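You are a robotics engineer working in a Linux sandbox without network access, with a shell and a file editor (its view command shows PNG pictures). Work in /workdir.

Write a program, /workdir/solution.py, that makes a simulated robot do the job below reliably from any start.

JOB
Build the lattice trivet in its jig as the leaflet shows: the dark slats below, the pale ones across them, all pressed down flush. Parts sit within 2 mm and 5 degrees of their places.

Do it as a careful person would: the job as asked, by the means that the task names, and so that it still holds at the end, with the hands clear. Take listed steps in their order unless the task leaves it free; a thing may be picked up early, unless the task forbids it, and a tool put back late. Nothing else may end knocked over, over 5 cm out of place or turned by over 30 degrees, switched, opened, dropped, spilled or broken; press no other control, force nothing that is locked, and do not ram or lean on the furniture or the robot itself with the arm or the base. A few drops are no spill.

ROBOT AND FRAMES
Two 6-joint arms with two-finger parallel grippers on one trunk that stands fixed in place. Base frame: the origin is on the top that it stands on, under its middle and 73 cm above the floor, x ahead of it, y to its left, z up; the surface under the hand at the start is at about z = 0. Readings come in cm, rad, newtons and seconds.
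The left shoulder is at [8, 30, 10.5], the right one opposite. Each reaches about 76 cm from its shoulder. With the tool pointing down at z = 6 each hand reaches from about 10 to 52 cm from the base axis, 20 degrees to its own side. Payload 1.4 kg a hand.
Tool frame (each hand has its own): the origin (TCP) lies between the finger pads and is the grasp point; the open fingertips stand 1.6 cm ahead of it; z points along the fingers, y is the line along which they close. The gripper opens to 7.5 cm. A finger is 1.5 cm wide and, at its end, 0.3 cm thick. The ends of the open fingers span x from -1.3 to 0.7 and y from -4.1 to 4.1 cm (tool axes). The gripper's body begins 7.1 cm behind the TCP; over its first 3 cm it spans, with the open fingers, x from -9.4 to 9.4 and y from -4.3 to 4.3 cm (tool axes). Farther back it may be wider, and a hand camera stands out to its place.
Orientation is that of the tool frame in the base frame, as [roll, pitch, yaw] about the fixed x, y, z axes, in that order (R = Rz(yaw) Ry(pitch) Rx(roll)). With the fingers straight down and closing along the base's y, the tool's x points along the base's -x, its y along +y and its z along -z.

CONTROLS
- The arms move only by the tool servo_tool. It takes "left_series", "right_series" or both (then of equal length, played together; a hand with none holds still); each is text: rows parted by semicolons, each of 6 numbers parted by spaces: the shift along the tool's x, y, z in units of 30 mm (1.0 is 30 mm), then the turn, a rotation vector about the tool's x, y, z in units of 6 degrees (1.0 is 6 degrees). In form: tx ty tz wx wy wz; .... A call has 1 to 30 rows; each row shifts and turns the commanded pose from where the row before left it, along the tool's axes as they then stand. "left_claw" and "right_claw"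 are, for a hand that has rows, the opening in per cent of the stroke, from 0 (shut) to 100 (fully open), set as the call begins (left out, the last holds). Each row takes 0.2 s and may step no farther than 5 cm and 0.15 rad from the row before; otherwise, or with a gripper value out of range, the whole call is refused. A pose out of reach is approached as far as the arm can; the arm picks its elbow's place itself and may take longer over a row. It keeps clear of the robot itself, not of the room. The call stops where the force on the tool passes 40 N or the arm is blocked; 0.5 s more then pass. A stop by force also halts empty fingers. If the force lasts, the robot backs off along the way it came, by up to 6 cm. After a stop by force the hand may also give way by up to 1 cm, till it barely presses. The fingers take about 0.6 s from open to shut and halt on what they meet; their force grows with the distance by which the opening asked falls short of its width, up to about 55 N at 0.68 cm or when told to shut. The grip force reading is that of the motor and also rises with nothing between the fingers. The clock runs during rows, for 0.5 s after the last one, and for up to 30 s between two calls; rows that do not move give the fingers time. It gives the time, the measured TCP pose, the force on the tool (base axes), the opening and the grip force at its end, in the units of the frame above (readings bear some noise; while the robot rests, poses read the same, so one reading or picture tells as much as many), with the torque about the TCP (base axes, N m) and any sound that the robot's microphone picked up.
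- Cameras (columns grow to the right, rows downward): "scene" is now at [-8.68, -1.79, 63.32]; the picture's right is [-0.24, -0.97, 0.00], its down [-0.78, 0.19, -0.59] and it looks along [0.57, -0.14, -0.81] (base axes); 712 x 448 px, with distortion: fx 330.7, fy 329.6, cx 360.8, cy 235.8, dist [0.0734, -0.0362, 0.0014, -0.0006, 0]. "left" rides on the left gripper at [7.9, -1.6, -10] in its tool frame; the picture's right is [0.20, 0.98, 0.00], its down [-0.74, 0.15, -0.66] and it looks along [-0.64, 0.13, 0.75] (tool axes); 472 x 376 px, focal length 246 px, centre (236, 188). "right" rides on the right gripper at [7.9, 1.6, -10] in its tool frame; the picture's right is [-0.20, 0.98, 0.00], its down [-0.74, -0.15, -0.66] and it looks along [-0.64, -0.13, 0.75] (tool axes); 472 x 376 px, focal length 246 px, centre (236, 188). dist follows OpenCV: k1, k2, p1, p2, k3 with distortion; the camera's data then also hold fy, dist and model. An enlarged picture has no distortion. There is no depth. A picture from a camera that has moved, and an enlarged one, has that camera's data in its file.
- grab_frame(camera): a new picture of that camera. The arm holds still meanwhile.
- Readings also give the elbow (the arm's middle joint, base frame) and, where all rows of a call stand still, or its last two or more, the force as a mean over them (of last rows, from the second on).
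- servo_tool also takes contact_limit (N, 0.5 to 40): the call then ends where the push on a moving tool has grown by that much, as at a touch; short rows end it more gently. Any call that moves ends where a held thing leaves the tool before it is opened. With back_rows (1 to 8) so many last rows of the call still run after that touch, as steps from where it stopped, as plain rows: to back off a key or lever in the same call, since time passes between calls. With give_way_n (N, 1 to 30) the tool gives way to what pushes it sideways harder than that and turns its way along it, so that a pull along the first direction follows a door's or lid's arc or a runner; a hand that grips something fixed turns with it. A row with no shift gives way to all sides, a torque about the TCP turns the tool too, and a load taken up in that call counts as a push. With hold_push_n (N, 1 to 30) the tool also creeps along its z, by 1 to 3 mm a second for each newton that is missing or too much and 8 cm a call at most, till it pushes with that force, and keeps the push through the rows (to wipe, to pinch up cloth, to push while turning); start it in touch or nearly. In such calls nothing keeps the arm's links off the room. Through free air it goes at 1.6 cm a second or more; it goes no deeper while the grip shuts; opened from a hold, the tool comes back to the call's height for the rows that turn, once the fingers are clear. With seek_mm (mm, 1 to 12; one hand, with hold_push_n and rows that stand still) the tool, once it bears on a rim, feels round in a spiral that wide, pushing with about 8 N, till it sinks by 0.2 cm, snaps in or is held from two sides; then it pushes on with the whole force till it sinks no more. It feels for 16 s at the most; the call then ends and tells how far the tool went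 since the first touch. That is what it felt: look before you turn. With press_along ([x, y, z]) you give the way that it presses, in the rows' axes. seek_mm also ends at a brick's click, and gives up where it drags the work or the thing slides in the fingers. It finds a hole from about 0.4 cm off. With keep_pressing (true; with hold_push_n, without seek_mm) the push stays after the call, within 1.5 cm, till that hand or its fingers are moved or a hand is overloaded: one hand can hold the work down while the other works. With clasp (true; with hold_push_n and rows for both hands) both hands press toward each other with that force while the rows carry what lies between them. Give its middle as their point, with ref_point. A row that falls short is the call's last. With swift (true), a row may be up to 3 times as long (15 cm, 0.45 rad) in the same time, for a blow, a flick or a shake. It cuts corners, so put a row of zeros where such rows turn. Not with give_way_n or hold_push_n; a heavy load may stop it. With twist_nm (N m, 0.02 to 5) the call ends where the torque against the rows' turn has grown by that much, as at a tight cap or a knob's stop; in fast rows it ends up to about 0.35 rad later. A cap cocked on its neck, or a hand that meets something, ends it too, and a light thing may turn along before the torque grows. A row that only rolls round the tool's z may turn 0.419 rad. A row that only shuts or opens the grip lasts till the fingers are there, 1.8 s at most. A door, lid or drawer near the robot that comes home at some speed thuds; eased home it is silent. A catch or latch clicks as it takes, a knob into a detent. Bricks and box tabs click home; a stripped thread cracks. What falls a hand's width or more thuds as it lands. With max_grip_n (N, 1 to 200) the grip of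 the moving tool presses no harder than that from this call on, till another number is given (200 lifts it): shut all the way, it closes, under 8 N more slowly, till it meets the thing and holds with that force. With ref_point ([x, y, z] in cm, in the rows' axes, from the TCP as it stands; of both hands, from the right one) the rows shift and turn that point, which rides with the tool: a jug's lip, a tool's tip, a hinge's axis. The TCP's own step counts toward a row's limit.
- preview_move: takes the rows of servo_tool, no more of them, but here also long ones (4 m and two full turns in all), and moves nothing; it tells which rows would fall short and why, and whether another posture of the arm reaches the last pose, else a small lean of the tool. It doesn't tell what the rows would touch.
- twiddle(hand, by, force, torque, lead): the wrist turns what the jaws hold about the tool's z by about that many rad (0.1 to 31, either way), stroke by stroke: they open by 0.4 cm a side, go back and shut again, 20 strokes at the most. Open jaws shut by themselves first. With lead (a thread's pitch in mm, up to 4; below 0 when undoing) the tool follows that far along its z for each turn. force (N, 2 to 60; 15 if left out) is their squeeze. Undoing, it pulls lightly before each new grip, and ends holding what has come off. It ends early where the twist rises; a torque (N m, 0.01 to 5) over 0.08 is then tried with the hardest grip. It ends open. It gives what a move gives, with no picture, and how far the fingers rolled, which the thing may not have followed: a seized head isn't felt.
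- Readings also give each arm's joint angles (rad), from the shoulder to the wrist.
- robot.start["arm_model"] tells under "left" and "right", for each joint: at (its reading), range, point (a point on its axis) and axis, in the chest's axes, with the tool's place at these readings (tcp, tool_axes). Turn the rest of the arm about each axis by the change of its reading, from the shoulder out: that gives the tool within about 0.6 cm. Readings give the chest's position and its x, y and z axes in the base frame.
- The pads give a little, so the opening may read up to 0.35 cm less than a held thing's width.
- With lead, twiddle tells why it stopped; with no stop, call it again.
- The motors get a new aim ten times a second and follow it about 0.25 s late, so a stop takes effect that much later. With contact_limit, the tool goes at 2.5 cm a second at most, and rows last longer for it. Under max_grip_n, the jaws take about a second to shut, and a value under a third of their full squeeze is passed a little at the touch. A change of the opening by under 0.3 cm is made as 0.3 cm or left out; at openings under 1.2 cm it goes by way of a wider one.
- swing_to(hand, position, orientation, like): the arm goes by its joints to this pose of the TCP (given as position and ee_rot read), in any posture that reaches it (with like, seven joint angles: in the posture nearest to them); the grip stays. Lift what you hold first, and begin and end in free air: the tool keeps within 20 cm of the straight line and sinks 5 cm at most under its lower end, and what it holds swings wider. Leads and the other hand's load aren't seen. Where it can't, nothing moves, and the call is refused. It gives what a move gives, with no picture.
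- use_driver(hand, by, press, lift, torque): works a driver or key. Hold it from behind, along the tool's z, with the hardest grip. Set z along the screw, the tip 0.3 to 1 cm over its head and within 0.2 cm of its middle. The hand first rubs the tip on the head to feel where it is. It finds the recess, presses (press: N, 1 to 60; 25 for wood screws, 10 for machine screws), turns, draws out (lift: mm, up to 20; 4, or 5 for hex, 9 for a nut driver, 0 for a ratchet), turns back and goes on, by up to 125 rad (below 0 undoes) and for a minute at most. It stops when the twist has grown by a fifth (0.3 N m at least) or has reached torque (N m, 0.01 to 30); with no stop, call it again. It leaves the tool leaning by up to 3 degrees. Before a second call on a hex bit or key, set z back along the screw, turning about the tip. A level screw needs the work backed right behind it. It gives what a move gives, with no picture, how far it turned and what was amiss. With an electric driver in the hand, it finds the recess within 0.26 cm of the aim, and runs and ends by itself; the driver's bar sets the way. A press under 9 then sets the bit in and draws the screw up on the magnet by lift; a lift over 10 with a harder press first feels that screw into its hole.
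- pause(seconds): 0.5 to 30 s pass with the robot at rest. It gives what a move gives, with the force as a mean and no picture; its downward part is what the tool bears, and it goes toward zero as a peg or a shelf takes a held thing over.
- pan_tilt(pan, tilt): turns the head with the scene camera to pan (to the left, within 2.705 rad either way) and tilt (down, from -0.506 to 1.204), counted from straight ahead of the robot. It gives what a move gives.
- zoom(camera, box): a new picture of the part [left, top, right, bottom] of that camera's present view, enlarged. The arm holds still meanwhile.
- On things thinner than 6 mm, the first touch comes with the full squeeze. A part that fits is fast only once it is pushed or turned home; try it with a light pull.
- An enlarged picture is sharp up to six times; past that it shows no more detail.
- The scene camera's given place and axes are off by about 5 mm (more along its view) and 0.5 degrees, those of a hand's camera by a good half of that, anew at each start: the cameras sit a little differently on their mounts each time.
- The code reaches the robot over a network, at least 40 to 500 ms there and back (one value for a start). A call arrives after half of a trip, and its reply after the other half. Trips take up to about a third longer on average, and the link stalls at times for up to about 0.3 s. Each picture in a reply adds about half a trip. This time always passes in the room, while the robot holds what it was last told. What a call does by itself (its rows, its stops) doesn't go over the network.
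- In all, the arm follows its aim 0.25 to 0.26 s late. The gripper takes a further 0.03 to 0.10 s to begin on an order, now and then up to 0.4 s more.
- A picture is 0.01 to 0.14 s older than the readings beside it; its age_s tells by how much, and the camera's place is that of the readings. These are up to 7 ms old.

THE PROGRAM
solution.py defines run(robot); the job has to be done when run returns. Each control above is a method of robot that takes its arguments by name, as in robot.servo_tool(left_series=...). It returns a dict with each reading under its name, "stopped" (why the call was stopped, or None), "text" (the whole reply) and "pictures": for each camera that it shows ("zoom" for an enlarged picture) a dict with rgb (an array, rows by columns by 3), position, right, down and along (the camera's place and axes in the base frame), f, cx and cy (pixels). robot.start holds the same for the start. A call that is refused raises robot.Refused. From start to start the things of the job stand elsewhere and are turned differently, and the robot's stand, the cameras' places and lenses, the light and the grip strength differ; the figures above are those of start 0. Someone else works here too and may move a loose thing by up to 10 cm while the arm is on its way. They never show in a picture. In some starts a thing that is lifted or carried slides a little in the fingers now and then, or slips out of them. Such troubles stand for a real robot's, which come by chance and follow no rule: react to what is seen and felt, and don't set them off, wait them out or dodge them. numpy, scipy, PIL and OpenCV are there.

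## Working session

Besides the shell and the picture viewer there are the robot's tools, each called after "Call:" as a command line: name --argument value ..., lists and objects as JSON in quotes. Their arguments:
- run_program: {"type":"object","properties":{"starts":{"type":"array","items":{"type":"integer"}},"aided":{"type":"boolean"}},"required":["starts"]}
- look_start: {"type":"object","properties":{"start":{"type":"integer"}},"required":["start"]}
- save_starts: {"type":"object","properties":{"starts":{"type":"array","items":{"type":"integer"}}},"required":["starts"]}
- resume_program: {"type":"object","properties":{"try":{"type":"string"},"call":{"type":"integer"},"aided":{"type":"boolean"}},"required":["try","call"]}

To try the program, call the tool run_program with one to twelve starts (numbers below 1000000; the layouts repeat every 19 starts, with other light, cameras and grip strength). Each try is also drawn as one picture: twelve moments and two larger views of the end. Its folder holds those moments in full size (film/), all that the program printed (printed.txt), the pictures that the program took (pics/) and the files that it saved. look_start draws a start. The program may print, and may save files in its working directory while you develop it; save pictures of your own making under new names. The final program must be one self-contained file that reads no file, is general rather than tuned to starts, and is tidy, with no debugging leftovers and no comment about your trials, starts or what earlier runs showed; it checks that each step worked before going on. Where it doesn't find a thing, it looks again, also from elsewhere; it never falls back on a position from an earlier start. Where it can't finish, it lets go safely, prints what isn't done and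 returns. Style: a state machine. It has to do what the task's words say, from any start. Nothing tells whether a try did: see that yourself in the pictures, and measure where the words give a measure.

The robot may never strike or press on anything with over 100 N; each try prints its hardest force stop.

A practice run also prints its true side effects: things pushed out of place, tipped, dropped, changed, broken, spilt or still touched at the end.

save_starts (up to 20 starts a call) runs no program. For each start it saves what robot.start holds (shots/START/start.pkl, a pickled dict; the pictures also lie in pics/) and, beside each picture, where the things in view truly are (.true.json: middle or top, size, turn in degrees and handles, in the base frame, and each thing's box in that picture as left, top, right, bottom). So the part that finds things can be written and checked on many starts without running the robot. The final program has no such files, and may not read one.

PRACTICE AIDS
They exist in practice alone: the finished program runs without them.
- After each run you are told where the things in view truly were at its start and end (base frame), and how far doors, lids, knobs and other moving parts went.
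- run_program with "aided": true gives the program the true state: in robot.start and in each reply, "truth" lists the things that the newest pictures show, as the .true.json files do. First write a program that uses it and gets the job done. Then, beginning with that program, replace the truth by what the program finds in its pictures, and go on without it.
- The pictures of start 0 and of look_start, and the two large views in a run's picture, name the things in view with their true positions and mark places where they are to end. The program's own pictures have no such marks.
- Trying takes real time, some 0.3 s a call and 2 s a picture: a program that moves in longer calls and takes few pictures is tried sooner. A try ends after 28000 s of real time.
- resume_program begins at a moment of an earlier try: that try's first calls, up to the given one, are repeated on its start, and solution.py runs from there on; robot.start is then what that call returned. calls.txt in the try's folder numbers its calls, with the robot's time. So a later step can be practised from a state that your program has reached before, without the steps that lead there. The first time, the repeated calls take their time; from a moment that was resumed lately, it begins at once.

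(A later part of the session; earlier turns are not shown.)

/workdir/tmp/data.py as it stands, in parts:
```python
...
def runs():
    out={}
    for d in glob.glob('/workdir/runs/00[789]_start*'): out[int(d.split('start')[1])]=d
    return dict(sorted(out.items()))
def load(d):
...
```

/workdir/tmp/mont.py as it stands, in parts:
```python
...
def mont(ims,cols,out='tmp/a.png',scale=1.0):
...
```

View /workdir/tmp/a.png

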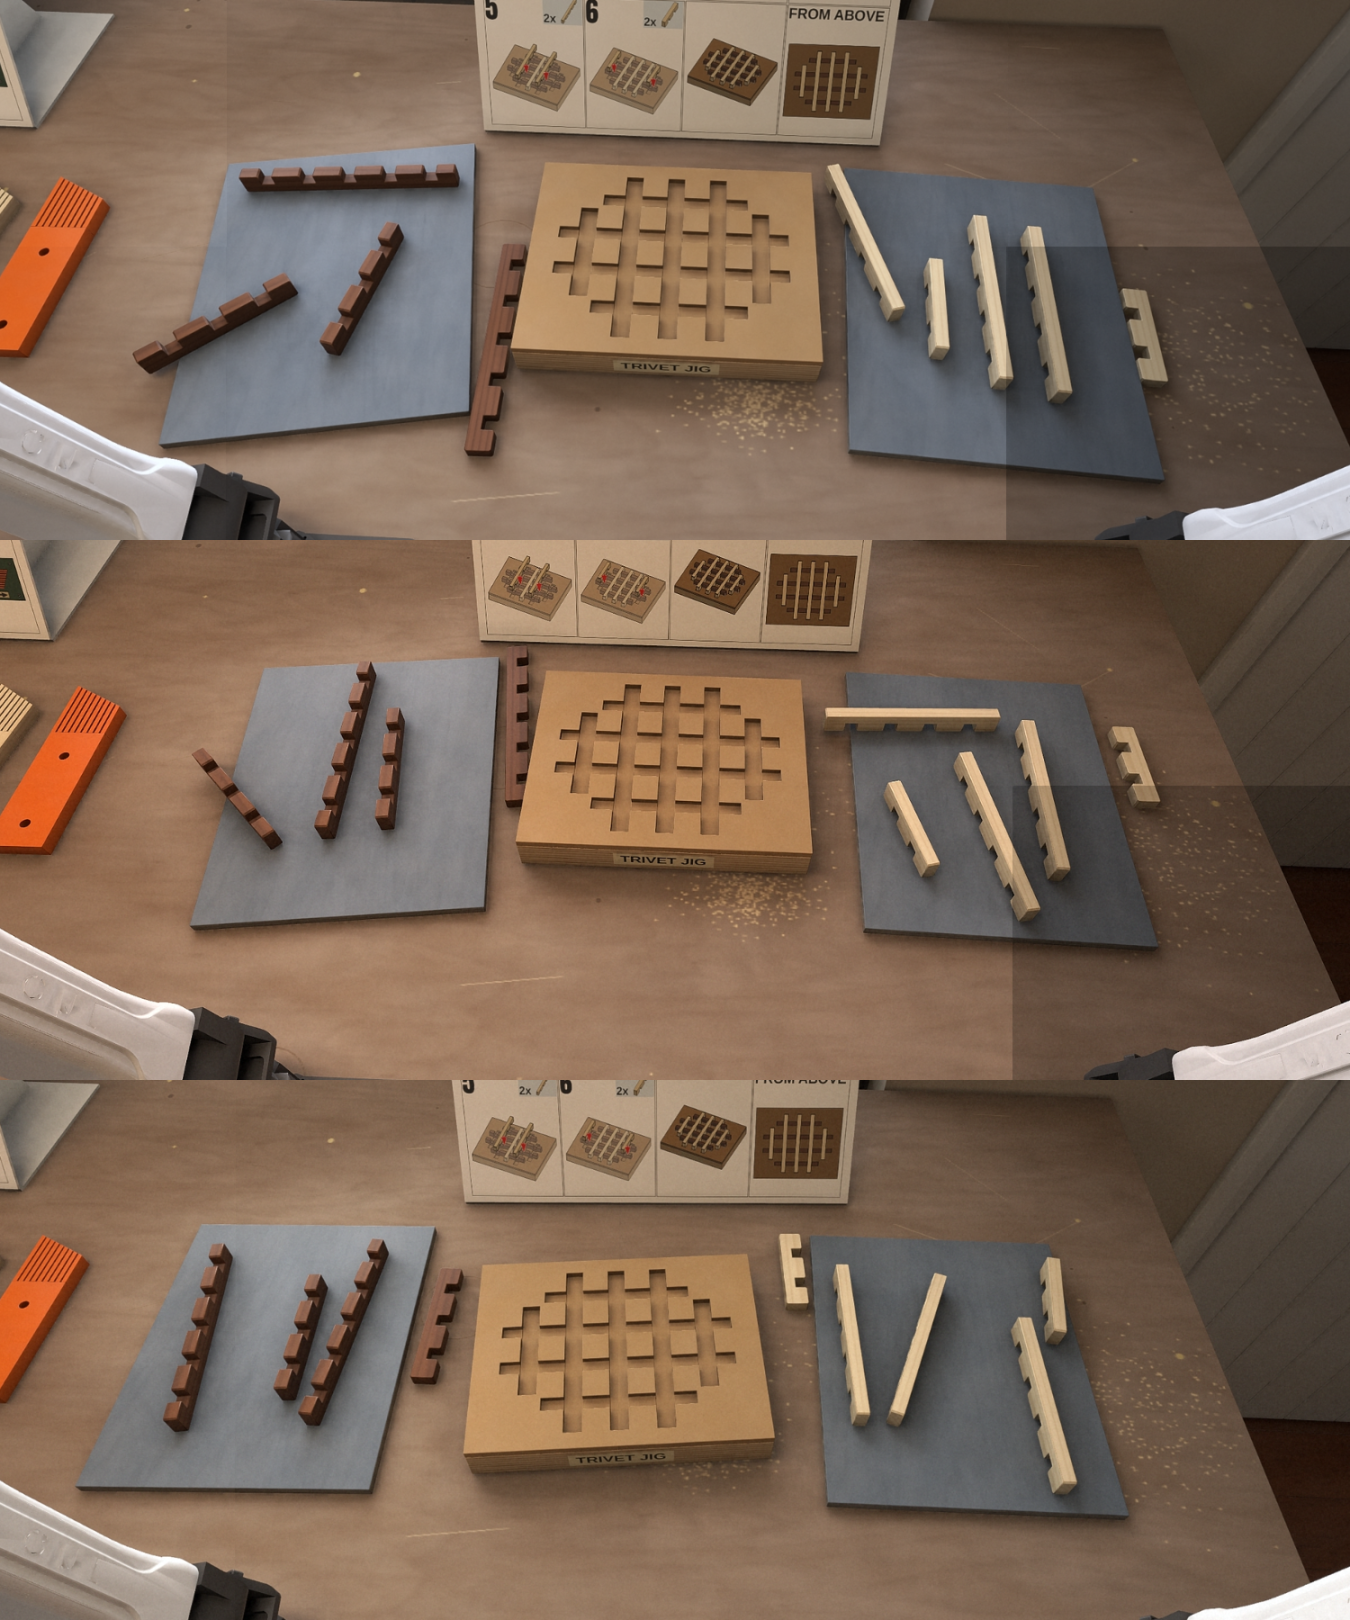

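```bash
cd /workdir; ls; cat exp/base.py exp/kin.py exp/vis.py
```

```text
exp
pics
runs
shots
solution.py
start0
tmp
import pickle, numpy as np, time
from scipy.spatial.transform import Rotation as Rot
np.set_printoptions(precision=3,suppress=True,linewidth=200)
def pose(p,R):
    T=np.eye(4);T[:3,:3]=R;T[:3,3]=p;return T
def read(r,h): return pose(r[h+'_position'],Rot.from_euler('xyz',r[h+'_ee_rot']).as_matrix())
DOWN=np.diag([-1.,1,-1])
def down(p,yaw=0,lean=0,roll=0):
    return pose(p,Rot.from_euler('z',yaw,degrees=True).as_matrix()@Rot.from_euler('y',-lean,degrees=True).as_matrix()@Rot.from_euler('x',roll,degrees=True).as_matrix()@DOWN)
def rows(A,B,step=2.5,turn=0.12,n=None):
    rv=Rot.from_matrix(A[:3,:3].T@B[:3,:3]).as_rotvec()
    d=B[:3,3]-A[:3,3]
    n=n or int(max(1,np.ceil(np.linalg.norm(d)/step),np.ceil(np.linalg.norm(rv)/turn)))
    out=[];R=A[:3,:3]
    for i in range(n):
        out.append(list(R.T@d/n/3)+list(rv/n/np.radians(6)))
        R=R@Rot.from_rotvec(rv/n).as_matrix()
    return out
def txt(rs): return '; '.join(' '.join('%.5f'%v for v in r) for r in rs)
class Rec:
    def __init__(s,robot): s.r=robot;s.log=[('start',{},robot.start)];s.last=robot.start;s.Refused=robot.Refused;s.start=robot.start
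    def __getattr__(s,n):
        def f(**k):
            r=getattr(s.r,n)(**k); s.log.append((n,k,r))
            if 'left_position' in r: s.last=r
            return r
        return f
    def save(s): pickle.dump(s.log,open('log.pkl','wb'))
def diff(A,B):
    return B[:3,3]-A[:3,3], np.degrees(Rot.from_matrix(B[:3,:3]@A[:3,:3].T).as_rotvec())
import cv2
def rot(axis,a):
    return Rot.from_rotvec(np.eye(3)['xyz'.index(axis)]*a).as_matrix()
def fk(side,q):
    # q: 6 joints (dummy dropped)
    az=-side*q[0]
    R0=rot('z',az); p=np.array([6,30*side,10.5])+R0@[2,0,0]
    p=p+R0@rot('y',q[1])@[0,0,26.4]
    R2=R0@rot('y',q[1]+q[2]); p=p+R2@[-6,0,24.5]
    R3=R2@rot('y',q[3]); p=p+R3@[0,0,7.4]
    R4=R3@rot('x',-side*(q[4]-np.pi/2))@rot('z',-side*q[5])
    return pose(p+R4@[4.4,0,16.62],R4)
def ik(side,T):
    R=T[:3,:3]; w=T[:3,3]-R@[4.4,0,16.62]-[6,30*side,10.5]
    az=np.arctan2(w[1],w[0]); Q=rot('z',-az)@R
    pitch=np.arctan2(Q[0,2],Q[2,2])%(2*np.pi); b=-np.arcsin(Q[1,2]); c=np.arctan2(Q[1,0],Q[1,1])
    r=np.hypot(w[0],w[1])-2-7.4*np.sin(pitch); h=w[2]-7.4*np.cos(pitch)
    l1,l2=26.4,np.hypot(6,24.5)
    ce=(r*r+h*h-l1*l1-l2*l2)/(2*l1*l2)
    if abs(ce)>1: return None
    e=np.arccos(ce); q1=np.arctan2(r,h)-np.arctan2(l2*np.sin(e),l1+l2*ce); q2=e+np.arctan2(6,24.5)
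    return np.array([-side*az,q1,q2,pitch-q1-q2,np.pi/2-side*b,-side*c])
def joints(r,h): return np.delete(r[h+'_joint angles'],2)
SIDE={'left':1,'right':-1}
def inv(T): return np.linalg.inv(T)
def camT(p):
    U,_,V=np.linalg.svd(np.c_[p['right'],p['down'],p['along']]); return pose(p['position'],U@V)
JIG_TOP=3.9
def jig_outline():
    """segments (a,b,inward normal towards the darker side)"""
    rects=[(0,v,l,.65) for v,l in ((-6,6.8),(-2,10.55),(2,10.55),(6,6.8))]+[(u,0,.8,l) for u,l in ((-8,5),(-4,9),(0,9),(4,9),(8,5))]
    P=[];N=[]
    for cx,cy,hx,hy in rects+[(0,0,13,10.5)]:
        for n in ((1,0),(-1,0),(0,1),(0,-1)):
            n=np.array(n,float);t=np.array([-n[1],n[0]]);half=abs(t)@[hx,hy]
            s=np.arange(-np.floor(half/.4-.5),np.floor(half/.4-.5)+1)*.4
            p=np.array([cx,cy])+n*[hx,hy]+s[:,None]*t
            keep=np.ones(len(p),bool)
            for r in rects:
                if r!=(cx,cy,hx,hy): keep&=~((abs(p[:,0]-r[0])<r[2]+.15)&(abs(p[:,1]-r[1])<r[3]+.15))
            P.append(p[keep]);N.append(np.tile(n if hx<13 else -n,(keep.sum(),1)))
    P=np.vstack(P);N=np.vstack(N)
    return np.c_[P,np.zeros(len(P))],np.c_[N,np.zeros(len(N))]   # N points to the top face
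JP,JN=jig_outline()
def proj(p,X): return X[:,:2]/X[:,2:]*p['f']+[p['cx'],p['cy']]-.5
def app(T,X): return X@T[:3,:3].T+T[:3,3]
def exp6(d): return pose(d[:3],Rot.from_rotvec(d[3:]).as_matrix())
def fit_jig(p,T,sig=(12,8,5,3,2,1.5,1,1),mask=None):
    L=np.log(p['rgb'].astype(np.float32)@np.float32([.5,.5,0])+8)
    H,W=L.shape
    for s in sig:
        G=cv2.GaussianBlur(L,(0,0),max(.6,s/6))
        for it in range(2):
            X=app(T,JP);ok=X[:,2]>2
            X=X[ok];P=JP[ok];N=JN[ok]
            uv=proj(p,X);tg=proj(p,app(T,P+.01*np.cross(N,[0,0,1])))-uv;nn=proj(p,app(T,P+.01*N))-uv
            n=np.c_[-tg[:,1],tg[:,0]];n/=np.linalg.norm(n,axis=1)[:,None];n*=np.sign((n*nn).sum(1))[:,None]
            ok=(uv>3).all(1)&(uv<[W-4,H-4]).all(1)
            if mask is not None: ok[ok]=~mask[uv[ok,1].astype(int),uv[ok,0].astype(int)]
            X,P,uv,n=X[ok],P[ok],uv[ok],n[ok]
            st=max(.5,s/6);d=np.arange(-np.ceil(2.5*s/st)-1,np.ceil(2.5*s/st)+2)*st
            xy=(uv[:,None]+d[None,:,None]*n[:,None]).astype(np.float32)
            v=cv2.remap(G,xy[...,0],xy[...,1],cv2.INTER_CUBIC,borderMode=cv2.BORDER_REPLICATE)
            g=np.maximum(v[:,2:]-v[:,:-2],0)/(2*st)*max(1,s/6);d=d[1:-1]
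            pk=(g[:,1:-1]>=g[:,:-2])&(g[:,1:-1]>g[:,2:])
            sc=pk*g[:,1:-1]/(g[:,1:-1]+.05)*np.exp(-d[1:-1]**2/2/s**2)
            k=sc.argmax(1)+1;i=np.arange(len(k));a,b,c=g[i,k-1],g[i,k],g[i,k+1]
            r=d[k]+st*np.clip(.5*(a-c)/np.minimum(a-2*b+c,-1e-6),-1,1);w=sc.max(1)
            gx=np.c_[n[:,0],n[:,1],-(n*X[:,:2]).sum(1)/X[:,2]]*p['f']/X[:,2:]
            go=gx@T[:3,:3];J=np.c_[go,np.cross(P,go)]
            dl=np.zeros(6)
            for _ in range(5):
                ww=w/(1+((r-J@dl)/(.5*s))**2)
                dl=np.linalg.solve(J.T@(J*ww[:,None])+np.diag([1,1,1,100,100,100.]),J.T@(ww*r))
            T=T@exp6(dl)
    return T,w.sum(),np.median(abs(r-J@dl)),uv
```

```bash
cd /workdir; cat exp/e4.py; cat tmp/data.py tmp/mont.py tmp/t2.py; ls runs | head -50
```

```text
def run(robot):
    R=Rec(robot)
    cmds={h:read(R.start,h) for h in ('left','right')}
    def plan(h,T,n=None):
        s=SIDE[h];a=ik(s,cmds[h]);b=ik(s,T)
        n=n or int(max(abs(b-a).max()/.06,np.linalg.norm(T[:3,3]-cmds[h][:3,3])/2.5,1))+1
        P=[fk(s,a+(b-a)*t) for t in np.linspace(0,1,n+1)]
        cmds[h]=T
        return [rows(A,B,n=1)[0] for A,B in zip(P,P[1:])]
    def go(h,T,**k):
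        rs=plan(h,T)+[[0]*6]
        for i in range(0,len(rs),30):
            r=R.servo_tool(**{h+'_series':txt(rs[i:i+30])},**k)
            m=[l for l in r['text'].split('\n') if 'reach' in l or 'short' in l]
            if m or r['stopped']: print(h,m,r['stopped']); cmds[h]=read(r,h)
        return r
    r=R.servo_tool(**{h+'_series':txt(plan(h,fk(SIDE[h],np.array([-1.7,.15,1.45,1.4,np.pi/2,0])),30)) for h in SIDE})
    for h in SIDE: print(diff(cmds[h],read(r,h)),r['stopped'])
    R.pan_tilt(pan=0.05,tilt=0.97)
    sc=R.grab_frame(camera='scene')['pictures']['scene']
    for x in (60,210,360,510):
        for y in (100,220):
            R.zoom(camera='scene',box=[x-20,y,x+180,y+126])
    truth=R.log[-1][2]['truth']
    truth=[r for n,k,r in R.log if n=='grab_frame'][-1]['truth']
    J=[t for t in truth if t['name']=='trivet jig'][0]['centre']
    for h,s in SIDE.items():
        def near(p,yaw):
            best=None
            for y in (yaw,yaw+180):
                for lean in (0,10,20,30):
                    T=down(p,y,lean);q=ik(s,T)
                    if q is not None and abs(q[3])<1.48 and abs(q[5])<1.9 and .3<q[2]<2.9 and q[1]>-1.3:
                        c=lean+10*abs(q[5])
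                        if best is None or c<best[0]: best=(c,T)
        for yaw in (-45*s,-100*s):
            T=near([J[0]-3,J[1]+3*s,13],yaw)
            if T is not None: go(h,T); R.grab_frame(camera=h)
        for t in truth:
            if t['name'].endswith('slat') and ('walnut' in t['name'])==(s>0):
                T=near(t['centre'][:2]+[10],t['yaw'])
                if T is not None: go(h,T); R.grab_frame(camera=h)
        go(h,fk(s,np.array([-.7,.15,1.45,1.4,np.pi/2,0])))
    R.save()
import glob,pickle
def runs():
    out={}
    for d in glob.glob('/workdir/runs/00[789]_start*'): out[int(d.split('start')[1])]=d
    return dict(sorted(out.items()))
def load(d):
    L=pickle.load(open(d+'/log.pkl','rb'))
    truth=[r for n,k,r in L if n=='grab_frame'][0]['truth']
    tiles=[r['pictures']['zoom'] for n,k,r in L if n=='zoom']
    hands=[];last=L[0][2]
    for n,k,r in L:
        if 'left_position' in r: last=r
        if n=='grab_frame' and k['camera']!='scene': hands.append((k['camera'],r['pictures'][k['camera']],last,r['truth']))
    return L,truth,tiles,hands
import sys,cv2,numpy as np
def mont(ims,cols,out='tmp/a.png',scale=1.0):
    ims=[cv2.imread(i) if isinstance(i,str) else i for i in ims]
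    if scale!=1: ims=[cv2.resize(i,None,fx=scale,fy=scale,interpolation=cv2.INTER_AREA if scale<1 else cv2.INTER_CUBIC) for i in ims]
    h=max(i.shape[0] for i in ims);w=max(i.shape[1] for i in ims)
    rows=(len(ims)+cols-1)//cols
    M=np.zeros((rows*h,cols*w,3),np.uint8)
    for k,i in enumerate(ims):
        M[k//cols*h:k//cols*h+i.shape[0],k%cols*w:k%cols*w+i.shape[1]]=i
    cv2.imwrite(out,M)
if __name__=='__main__':
    mont(sys.argv[3:],int(sys.argv[1]),scale=float(sys.argv[2]))
for f in ('base','kin','vis'): exec(open(f'exp/{f}.py').read())
from scipy.optimize import least_squares
res=pickle.load(open('tmp/cal.pkl','rb'))
def log6(T): return np.r_[T[:3,3],Rot.from_matrix(T[:3,:3]).as_rotvec()]
def mount(s):
    a=np.array([-7.9,1.65*s,9.25]);a=np.array([-.643,.134*s,.754]);a/=np.linalg.norm(a);r=np.cross(a,[0,0,-1.]);r/=np.linalg.norm(r)
    if r[1]<0:r=-r
    return pose([7.89,-1.655*s,-9.885],np.c_[r,np.cross(a,r),a])
for (run,h),D in res.items():
    s=SIDE[h];M=mount(s)
    D=[d for d in D if d[3]>135 and np.linalg.norm(d[1][:3,3]-d[2][:3,3])<2.4]
    D=[(ik(s,d[1]@inv(M)),d[2]) for d in D]; D=[d for d in D]
    for sag in (0,1):
        def f(x):
            out=[]
            for q,Ct in D:
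                dq=x[:6].copy()
                if sag:
                    dq[1]+=x[12]*(np.sin(q[1])+.7*np.sin(q[1]+q[2]-.24));dq[2]+=x[13]*np.sin(q[1]+q[2]-.24);dq[3]+=x[14]*np.sin(q[1]+q[2]+q[3])
                e=log6(inv(fk(s,q+dq)@exp6(x[6:12])@M@inv(M))@Ct@inv(M))
                out.append(e/[.05,.05,.05,.002,.002,.003])
            return np.r_[np.ravel(out),x/([.03]*6+[.2]*3+[.004]*3+[.02]*3)]
        r=least_squares(f,np.zeros(15),loss='soft_l1')
        e=r.fun[:-15].reshape(-1,6)*[.05,.05,.05,.002*57.3,.002*57.3,.003*57.3]
        print(run,h,len(D),'dq',np.degrees(r.x[:6]),'mount',r.x[6:9],np.degrees(r.x[9:12]),'sag',np.degrees(r.x[12:]),'\n   rms',e.std(0))
    if run=='005_start1' and h=='left': print(e)
print(mount(1))
002_start1
003_start1
004_start1
005_start1
005_start4
006_start1
007_start19
007_start20
007_start21
007_start22
008_start23
008_start24
008_start25
008_start26
008_start27
008_start28
008_start29
008_start30
008_start31
008_start32
008_start33
008_start34
009_start35
009_start36
009_start37
```

View /workdir/start0/pics/000_scene.png

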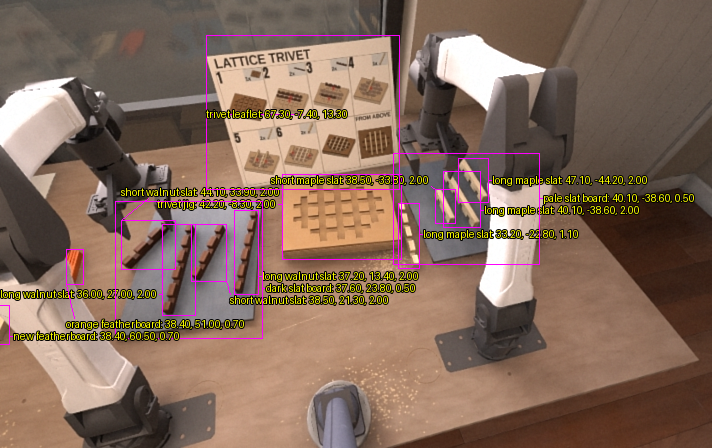

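```bash
cd /workdir; cat tmp/t.py | head -60; python3 -c "
import sys;sys.path.insert(0,'tmp')
import data,json
R=data.runs()
L,truth,tiles,hands=data.load(R[20])
for t in truth: print(json.dumps(t))
print({k:(v if k!='rgb' else v.shape) for k,v in tiles[0].items()})
print(L[-1][2]['text'])
"
```

```text
for f in ('base','kin','vis'): exec(open(f'exp/{f}.py').read())
import sys; sys.path.insert(0,'tmp'); from mont import mont; from data import *
def stitch(tiles,F=900):
    C=camT(tiles[0]);W,H=2000,800;cx,cy=1000,450
    out=np.zeros((H,W,3),np.uint8)
    for t in tiles:
        s=F/t['f'];A=np.array([[s,0,cx-s*t['cx']+.5*s-.5],[0,s,cy-s*t['cy']+.5*s-.5]])
        w=cv2.warpAffine(t['rgb'],A,(W,H),flags=cv2.INTER_LINEAR)
        m=cv2.warpAffine(np.ones(t['rgb'].shape[:2],np.float32),A,(W,H))>.999
        out[m]=w[m]
    return dict(tiles[0],rgb=out,f=F,cx=cx,cy=cy)
S=[];ims=[]
for s,d in runs().items():
    L,truth,tiles,hands=load(d)
    p=stitch(tiles);C=camT(p)
    t=truth[0];J=pose(t['centre'][:2]+[3.9],rot('z',np.radians(t['yaw'])))
    rng=np.random.default_rng(0)
    best=max((fit_jig(p,inv(C@exp6(np.r_[0,0,0,rng.normal(size=3)*.01*(i>0)]))@J) for i in range(4)),key=lambda x:x[1])
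    Ct=J@inv(best[0]); print(s,tiles[0]['f'],'%.0f %.2f'%best[1:3],*diff(C,Ct))
    col={}
    def samp(P): 
        u=np.round(proj(p,app(inv(Ct),P))).astype(int);ok=(u>=0).all(1)&(u<[2000,800]).all(1);u=u[ok];return p['rgb'][u[:,1],u[:,0]].astype(float)
    g=np.mgrid[-1:1:20j,-1:1:20j].reshape(2,-1).T
    col['jig']=samp(app(J,np.c_[g[:,0]*12.5,10+g[:,1]*.3,0*g[:,0]]))
    col['table']=samp(np.c_[g[:,0]*3+18,g[:,1]*10+t['centre'][1]+25,0*g[:,0]])
    for t in truth:
        T=pose(t['centre'],rot('z',np.radians(t['yaw'])))
        if t['name'].endswith('slat') and t['tilt']==0:
            k='dark' if 'walnut' in t['name'] else 'pale'
            col[k]=np.vstack([col.get(k,np.zeros((0,3))),samp(app(T,np.c_[g[:,0]*t['size'][0]*.45,g[:,1]*.3,0*g[:,0]+(.8 if k=='pale' else -.2)]))])
        if t['name']=='pale slat board': col['board']=samp(app(T,np.c_[g[:,0]*11,14+g[:,1],0*g[:,0]+.4]))
    print('    ',' '.join('%s %s (%.2f %.2f)'%(k,np.median(v,0).astype(int),*(-np.diff(np.median(np.log(v+1),0)))) for k,v in sorted(col.items())))
    ims.append(p['rgb'][130:730,250:1750,::-1])
    S.append((s,p,Ct,truth))
pickle.dump(S,open('tmp/stitched.pkl','wb'))
mont([ims[i] for i in (1,8,13)],1,scale=.9)
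{"name": "trivet jig", "centre": [35.0, 2.0, 2.0], "size": [26.0, 21.0, 3.9], "yaw": -90.0, "tilt": 0, "foot_top_z": [0.0, 3.9]}
{"name": "long walnut slat", "centre": [44.1, 34.5, 2.0], "size": [21.0, 1.2, 2.2], "yaw": -85.0, "tilt": 0, "foot_top_z": [0.9, 3.1]}
{"name": "long walnut slat", "centre": [26.9, 17.0, 0.6], "size": [21.0, 1.2, 2.2], "yaw": 1.0, "tilt": 90, "foot_top_z": [0.0, 1.2]}
{"name": "short walnut slat", "centre": [31.3, 29.7, 2.0], "size": [13.5, 1.2, 2.2], "yaw": -11.0, "tilt": 0, "foot_top_z": [0.9, 3.1]}
{"name": "short walnut slat", "centre": [26.9, 41.4, 2.0], "size": [13.5, 1.2, 2.2], "yaw": 131.0, "tilt": 0, "foot_top_z": [0.9, 3.1]}
{"name": "long maple slat", "centre": [39.1, -15.7, 2.0], "size": [17.5, 1.2, 2.2], "yaw": -164.0, "tilt": 0, "foot_top_z": [0.9, 3.1]}
{"name": "long maple slat", "centre": [33.0, -26.6, 2.0], "size": [17.5, 1.2, 2.2], "yaw": -2.0, "tilt": 0, "foot_top_z": [0.9, 3.1]}
{"name": "long maple slat", "centre": [31.9, -31.3, 2.0], "size": [17.5, 1.2, 2.2], "yaw": -3.0, "tilt": 0, "foot_top_z": [0.9, 3.1]}
{"name": "short maple slat", "centre": [31.6, -21.7, 2.0], "size": [9.5, 1.2, 2.2], "yaw": -4.0, "tilt": 0, "foot_top_z": [0.9, 3.1]}
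{"name": "short maple slat", "centre": [30.4, -40.2, 0.6], "size": [9.5, 1.2, 2.2], "yaw": 176.0, "tilt": 90, "foot_top_z": [0.0, 1.2]}
{"name": "orange featherboard", "centre": [33.4, 61.0, 0.7], "size": [19.8, 5.4, 1.4], "yaw": 1.0, "tilt": 0, "foot_top_z": [0.0, 1.4]}
{"name": "new featherboard", "centre": [33.4, 70.5, 0.7], "size": [19.8, 5.4, 1.4], "yaw": -4.0, "tilt": 0, "foot_top_z": [0.0, 1.4]}
{"name": "dark slat board", "centre": [33.2, 33.2, 0.5], "size": [25.0, 31.0, 0.9], "yaw": -80.0, "tilt": 0, "foot_top_z": [0.0, 0.9]}
{'position': array([-8.66,  0.37, 63.09]), 'right': array([ 0.0503, -0.9987,  0.    ]), 'down': array([-0.8241, -0.0415, -0.5649]), 'along': array([ 0.5642,  0.0284, -0.8252]), 'f': 1100.7, 'cx': 1131.6, 'cy': 484.4, 'age_s': 0.114, 'rgb': (449, 712, 3)}
clock: 80.3
left_position: [28.79, 49.04, 17.34]
left_ee_rot: [3.14, 0.14, -2.445]
left_wrist_force: [-0.8, -0.5, 1.0]
left_moment: [-0.01, -0.01, -0.03]
left_finger_gap: 7.5
left_finger_force: 0.0
left_joint angles: [-0.695, 0.154, 0.0, 1.452, 1.398, 1.573, 0.002]
left_elbow: [10.59, 33.91, 36.61]
right_position: [28.56, -49.09, 17.49]
right_ee_rot: [-3.138, 0.142, 2.452]
right_wrist_force: [-0.7, 1.3, -2.3]
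right_moment: [0.01, -0.01, -0.02]
right_finger_gap: 7.5
right_finger_force: 0.0
right_joint angles: [-0.7, 0.147, 0.0, 1.454, 1.4, 1.573, -0.01]
right_elbow: [10.49, -33.79, 36.6]
right joints allow a turn about the tool's z of: [2.094, -2.094]
chest position: [-0.01, -0.01, 10.5]
chest axes: [[1.0, 0.0, 0.0], [0.0, 1.0, 0.0], [0.0, 0.0, 1.0]]
head pan, tilt: [0.051, 0.97]
```

```bash
cd /workdir; python3 -c "
import pickle,cv2,sys
sys.path.insert(0,'tmp')
from mont import mont
S=pickle.load(open('tmp/stitched.pkl','rb'))
mont([S[i][1]['rgb'][...,::-1] for i in (1,8)],1,scale=.9)
"
```

```text
(no output)
```

View /workdir/tmp/a.png

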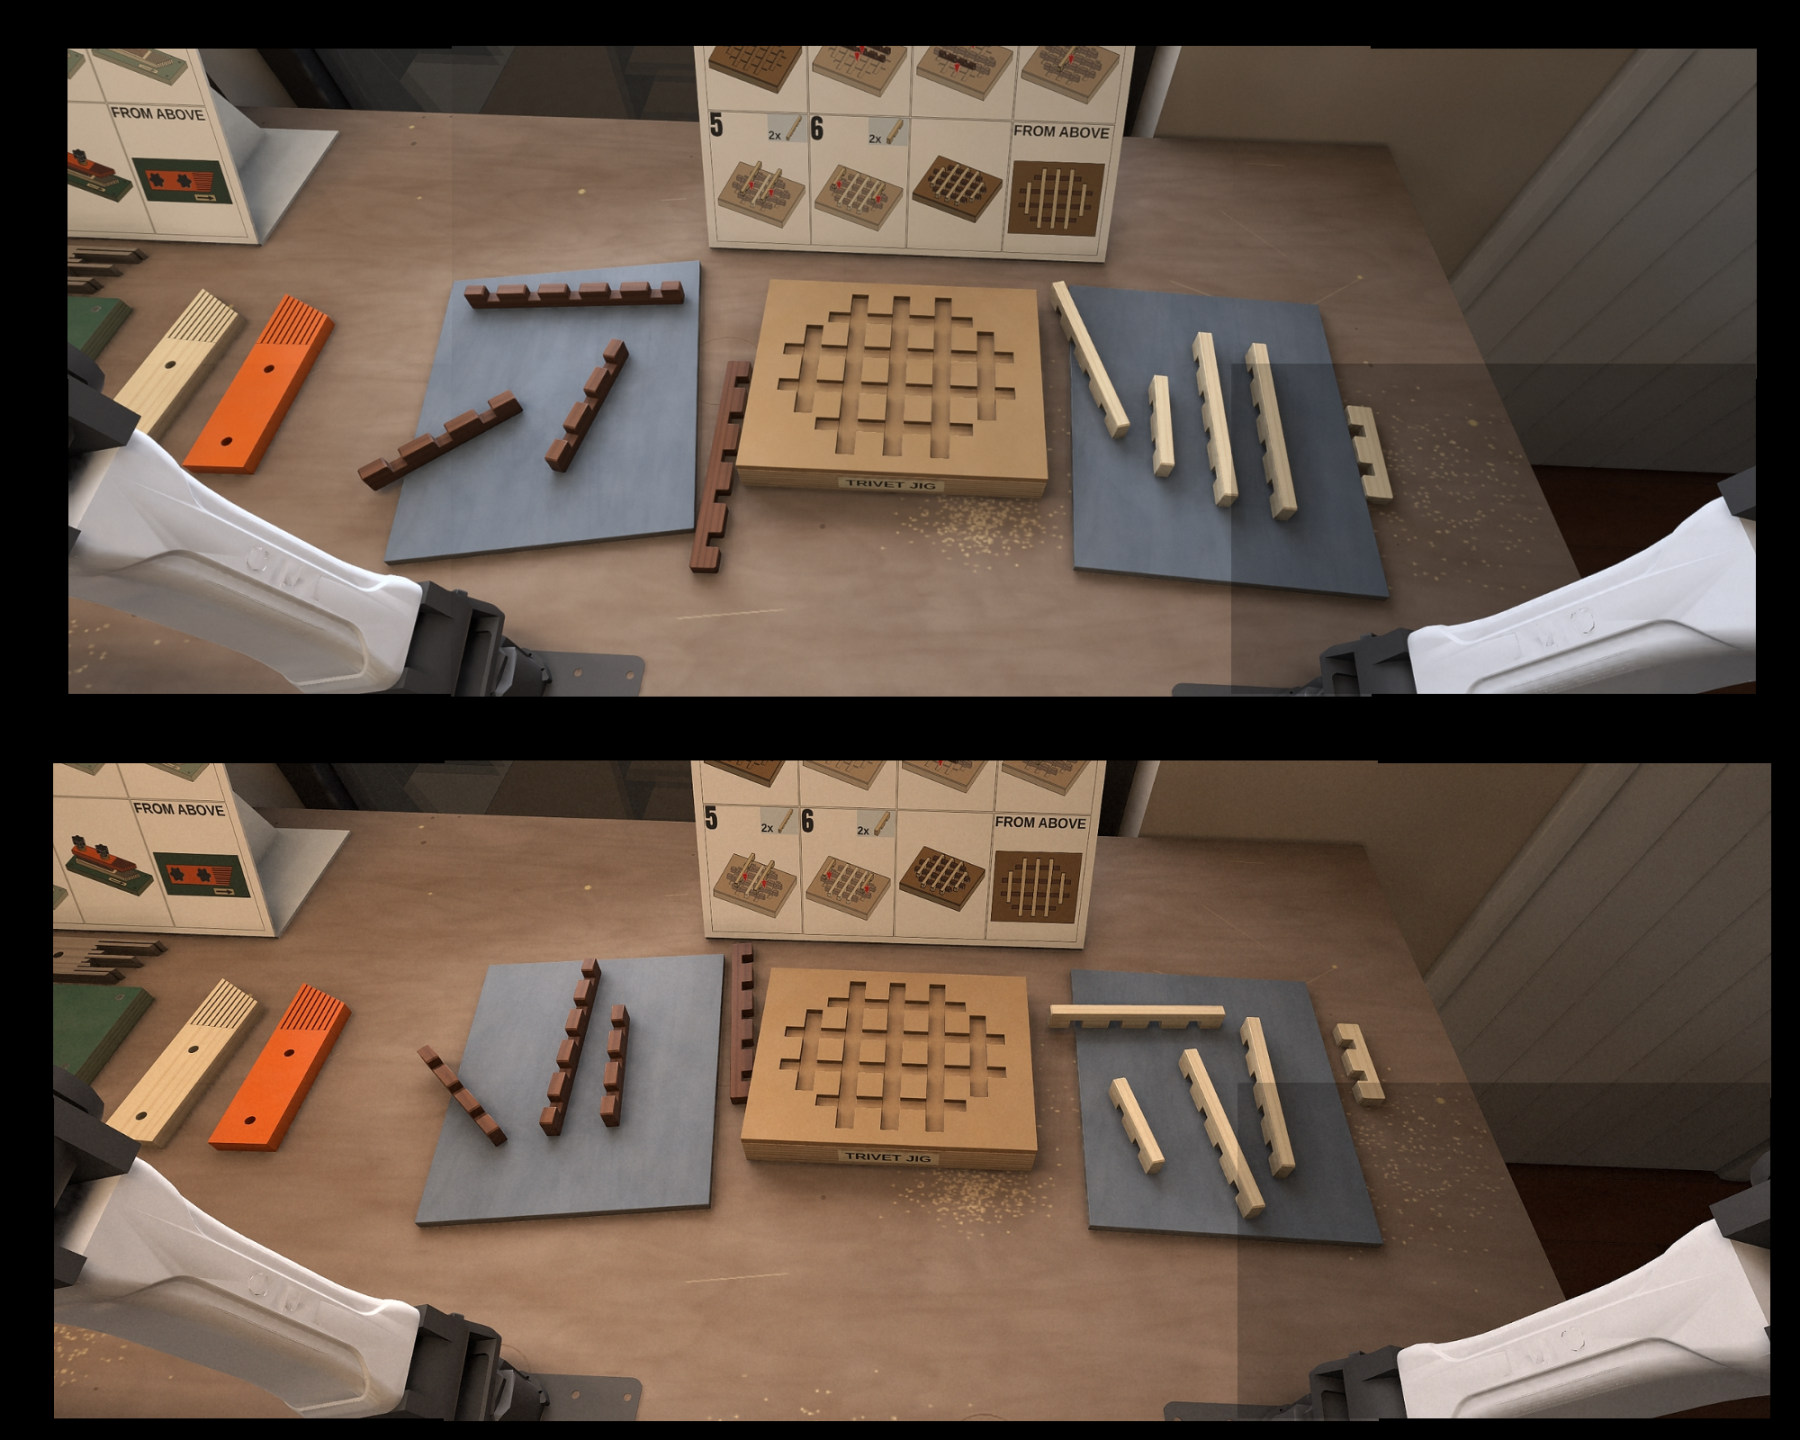

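```bash
cd /workdir; ls runs/006_start1/pics | head -40; cat runs/006_start1/calls.txt | cut -c1-120 | head -50; python3 -c "
import sys;sys.path.insert(0,'tmp')
import data,json
from mont import mont
R=data.runs()
L,truth,tiles,hands=data.load(R[20])
mont([h[1]['rgb'][...,::-1] for h in hands[:12]],4)
"
```

```text
000_left.json
000_left.png
000_right.json
000_right.png
000_scene.json
000_scene.png
004_left.json
004_left.png
005_zoom.json
005_zoom.png
006_left.json
006_left.png
007_zoom.json
007_zoom.png
009_left.json
009_left.png
011_zoom.json
011_zoom.png
014_left.json
014_left.png
015_zoom.json
015_zoom.png
020_zoom.json
020_zoom.png
021_zoom.json
021_zoom.png
022_left.json
022_left.png
024_zoom.json
024_zoom.png
025_zoom.json
025_zoom.png
026_left.json
026_left.png
029_zoom.json
029_zoom.png
030_zoom.json
030_zoom.png
032_left.json
032_left.png
1 3.8 s servo_tool
2 6.5 s servo_tool
3 6.6 s grab_frame
4 6.8 s zoom
5 7.1 s grab_frame
6 7.3 s zoom
7 11.4 s servo_tool
8 11.6 s grab_frame
9 11.8 s zoom
10 16.7 s servo_tool
11 16.9 s grab_frame
12 17.1 s zoom
13 20.2 s servo_tool
14 26.6 s servo_tool
15 27.6 s servo_tool
16 27.8 s zoom
17 28.0 s zoom
18 28.2 s grab_frame
19 30.3 s servo_tool
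20 30.5 s zoom
21 30.7 s zoom
22 30.9 s grab_frame
23 36.9 s servo_tool
24 37.0 s zoom
25 37.2 s zoom
26 39.2 s servo_tool
27 39.3 s grab_frame
```

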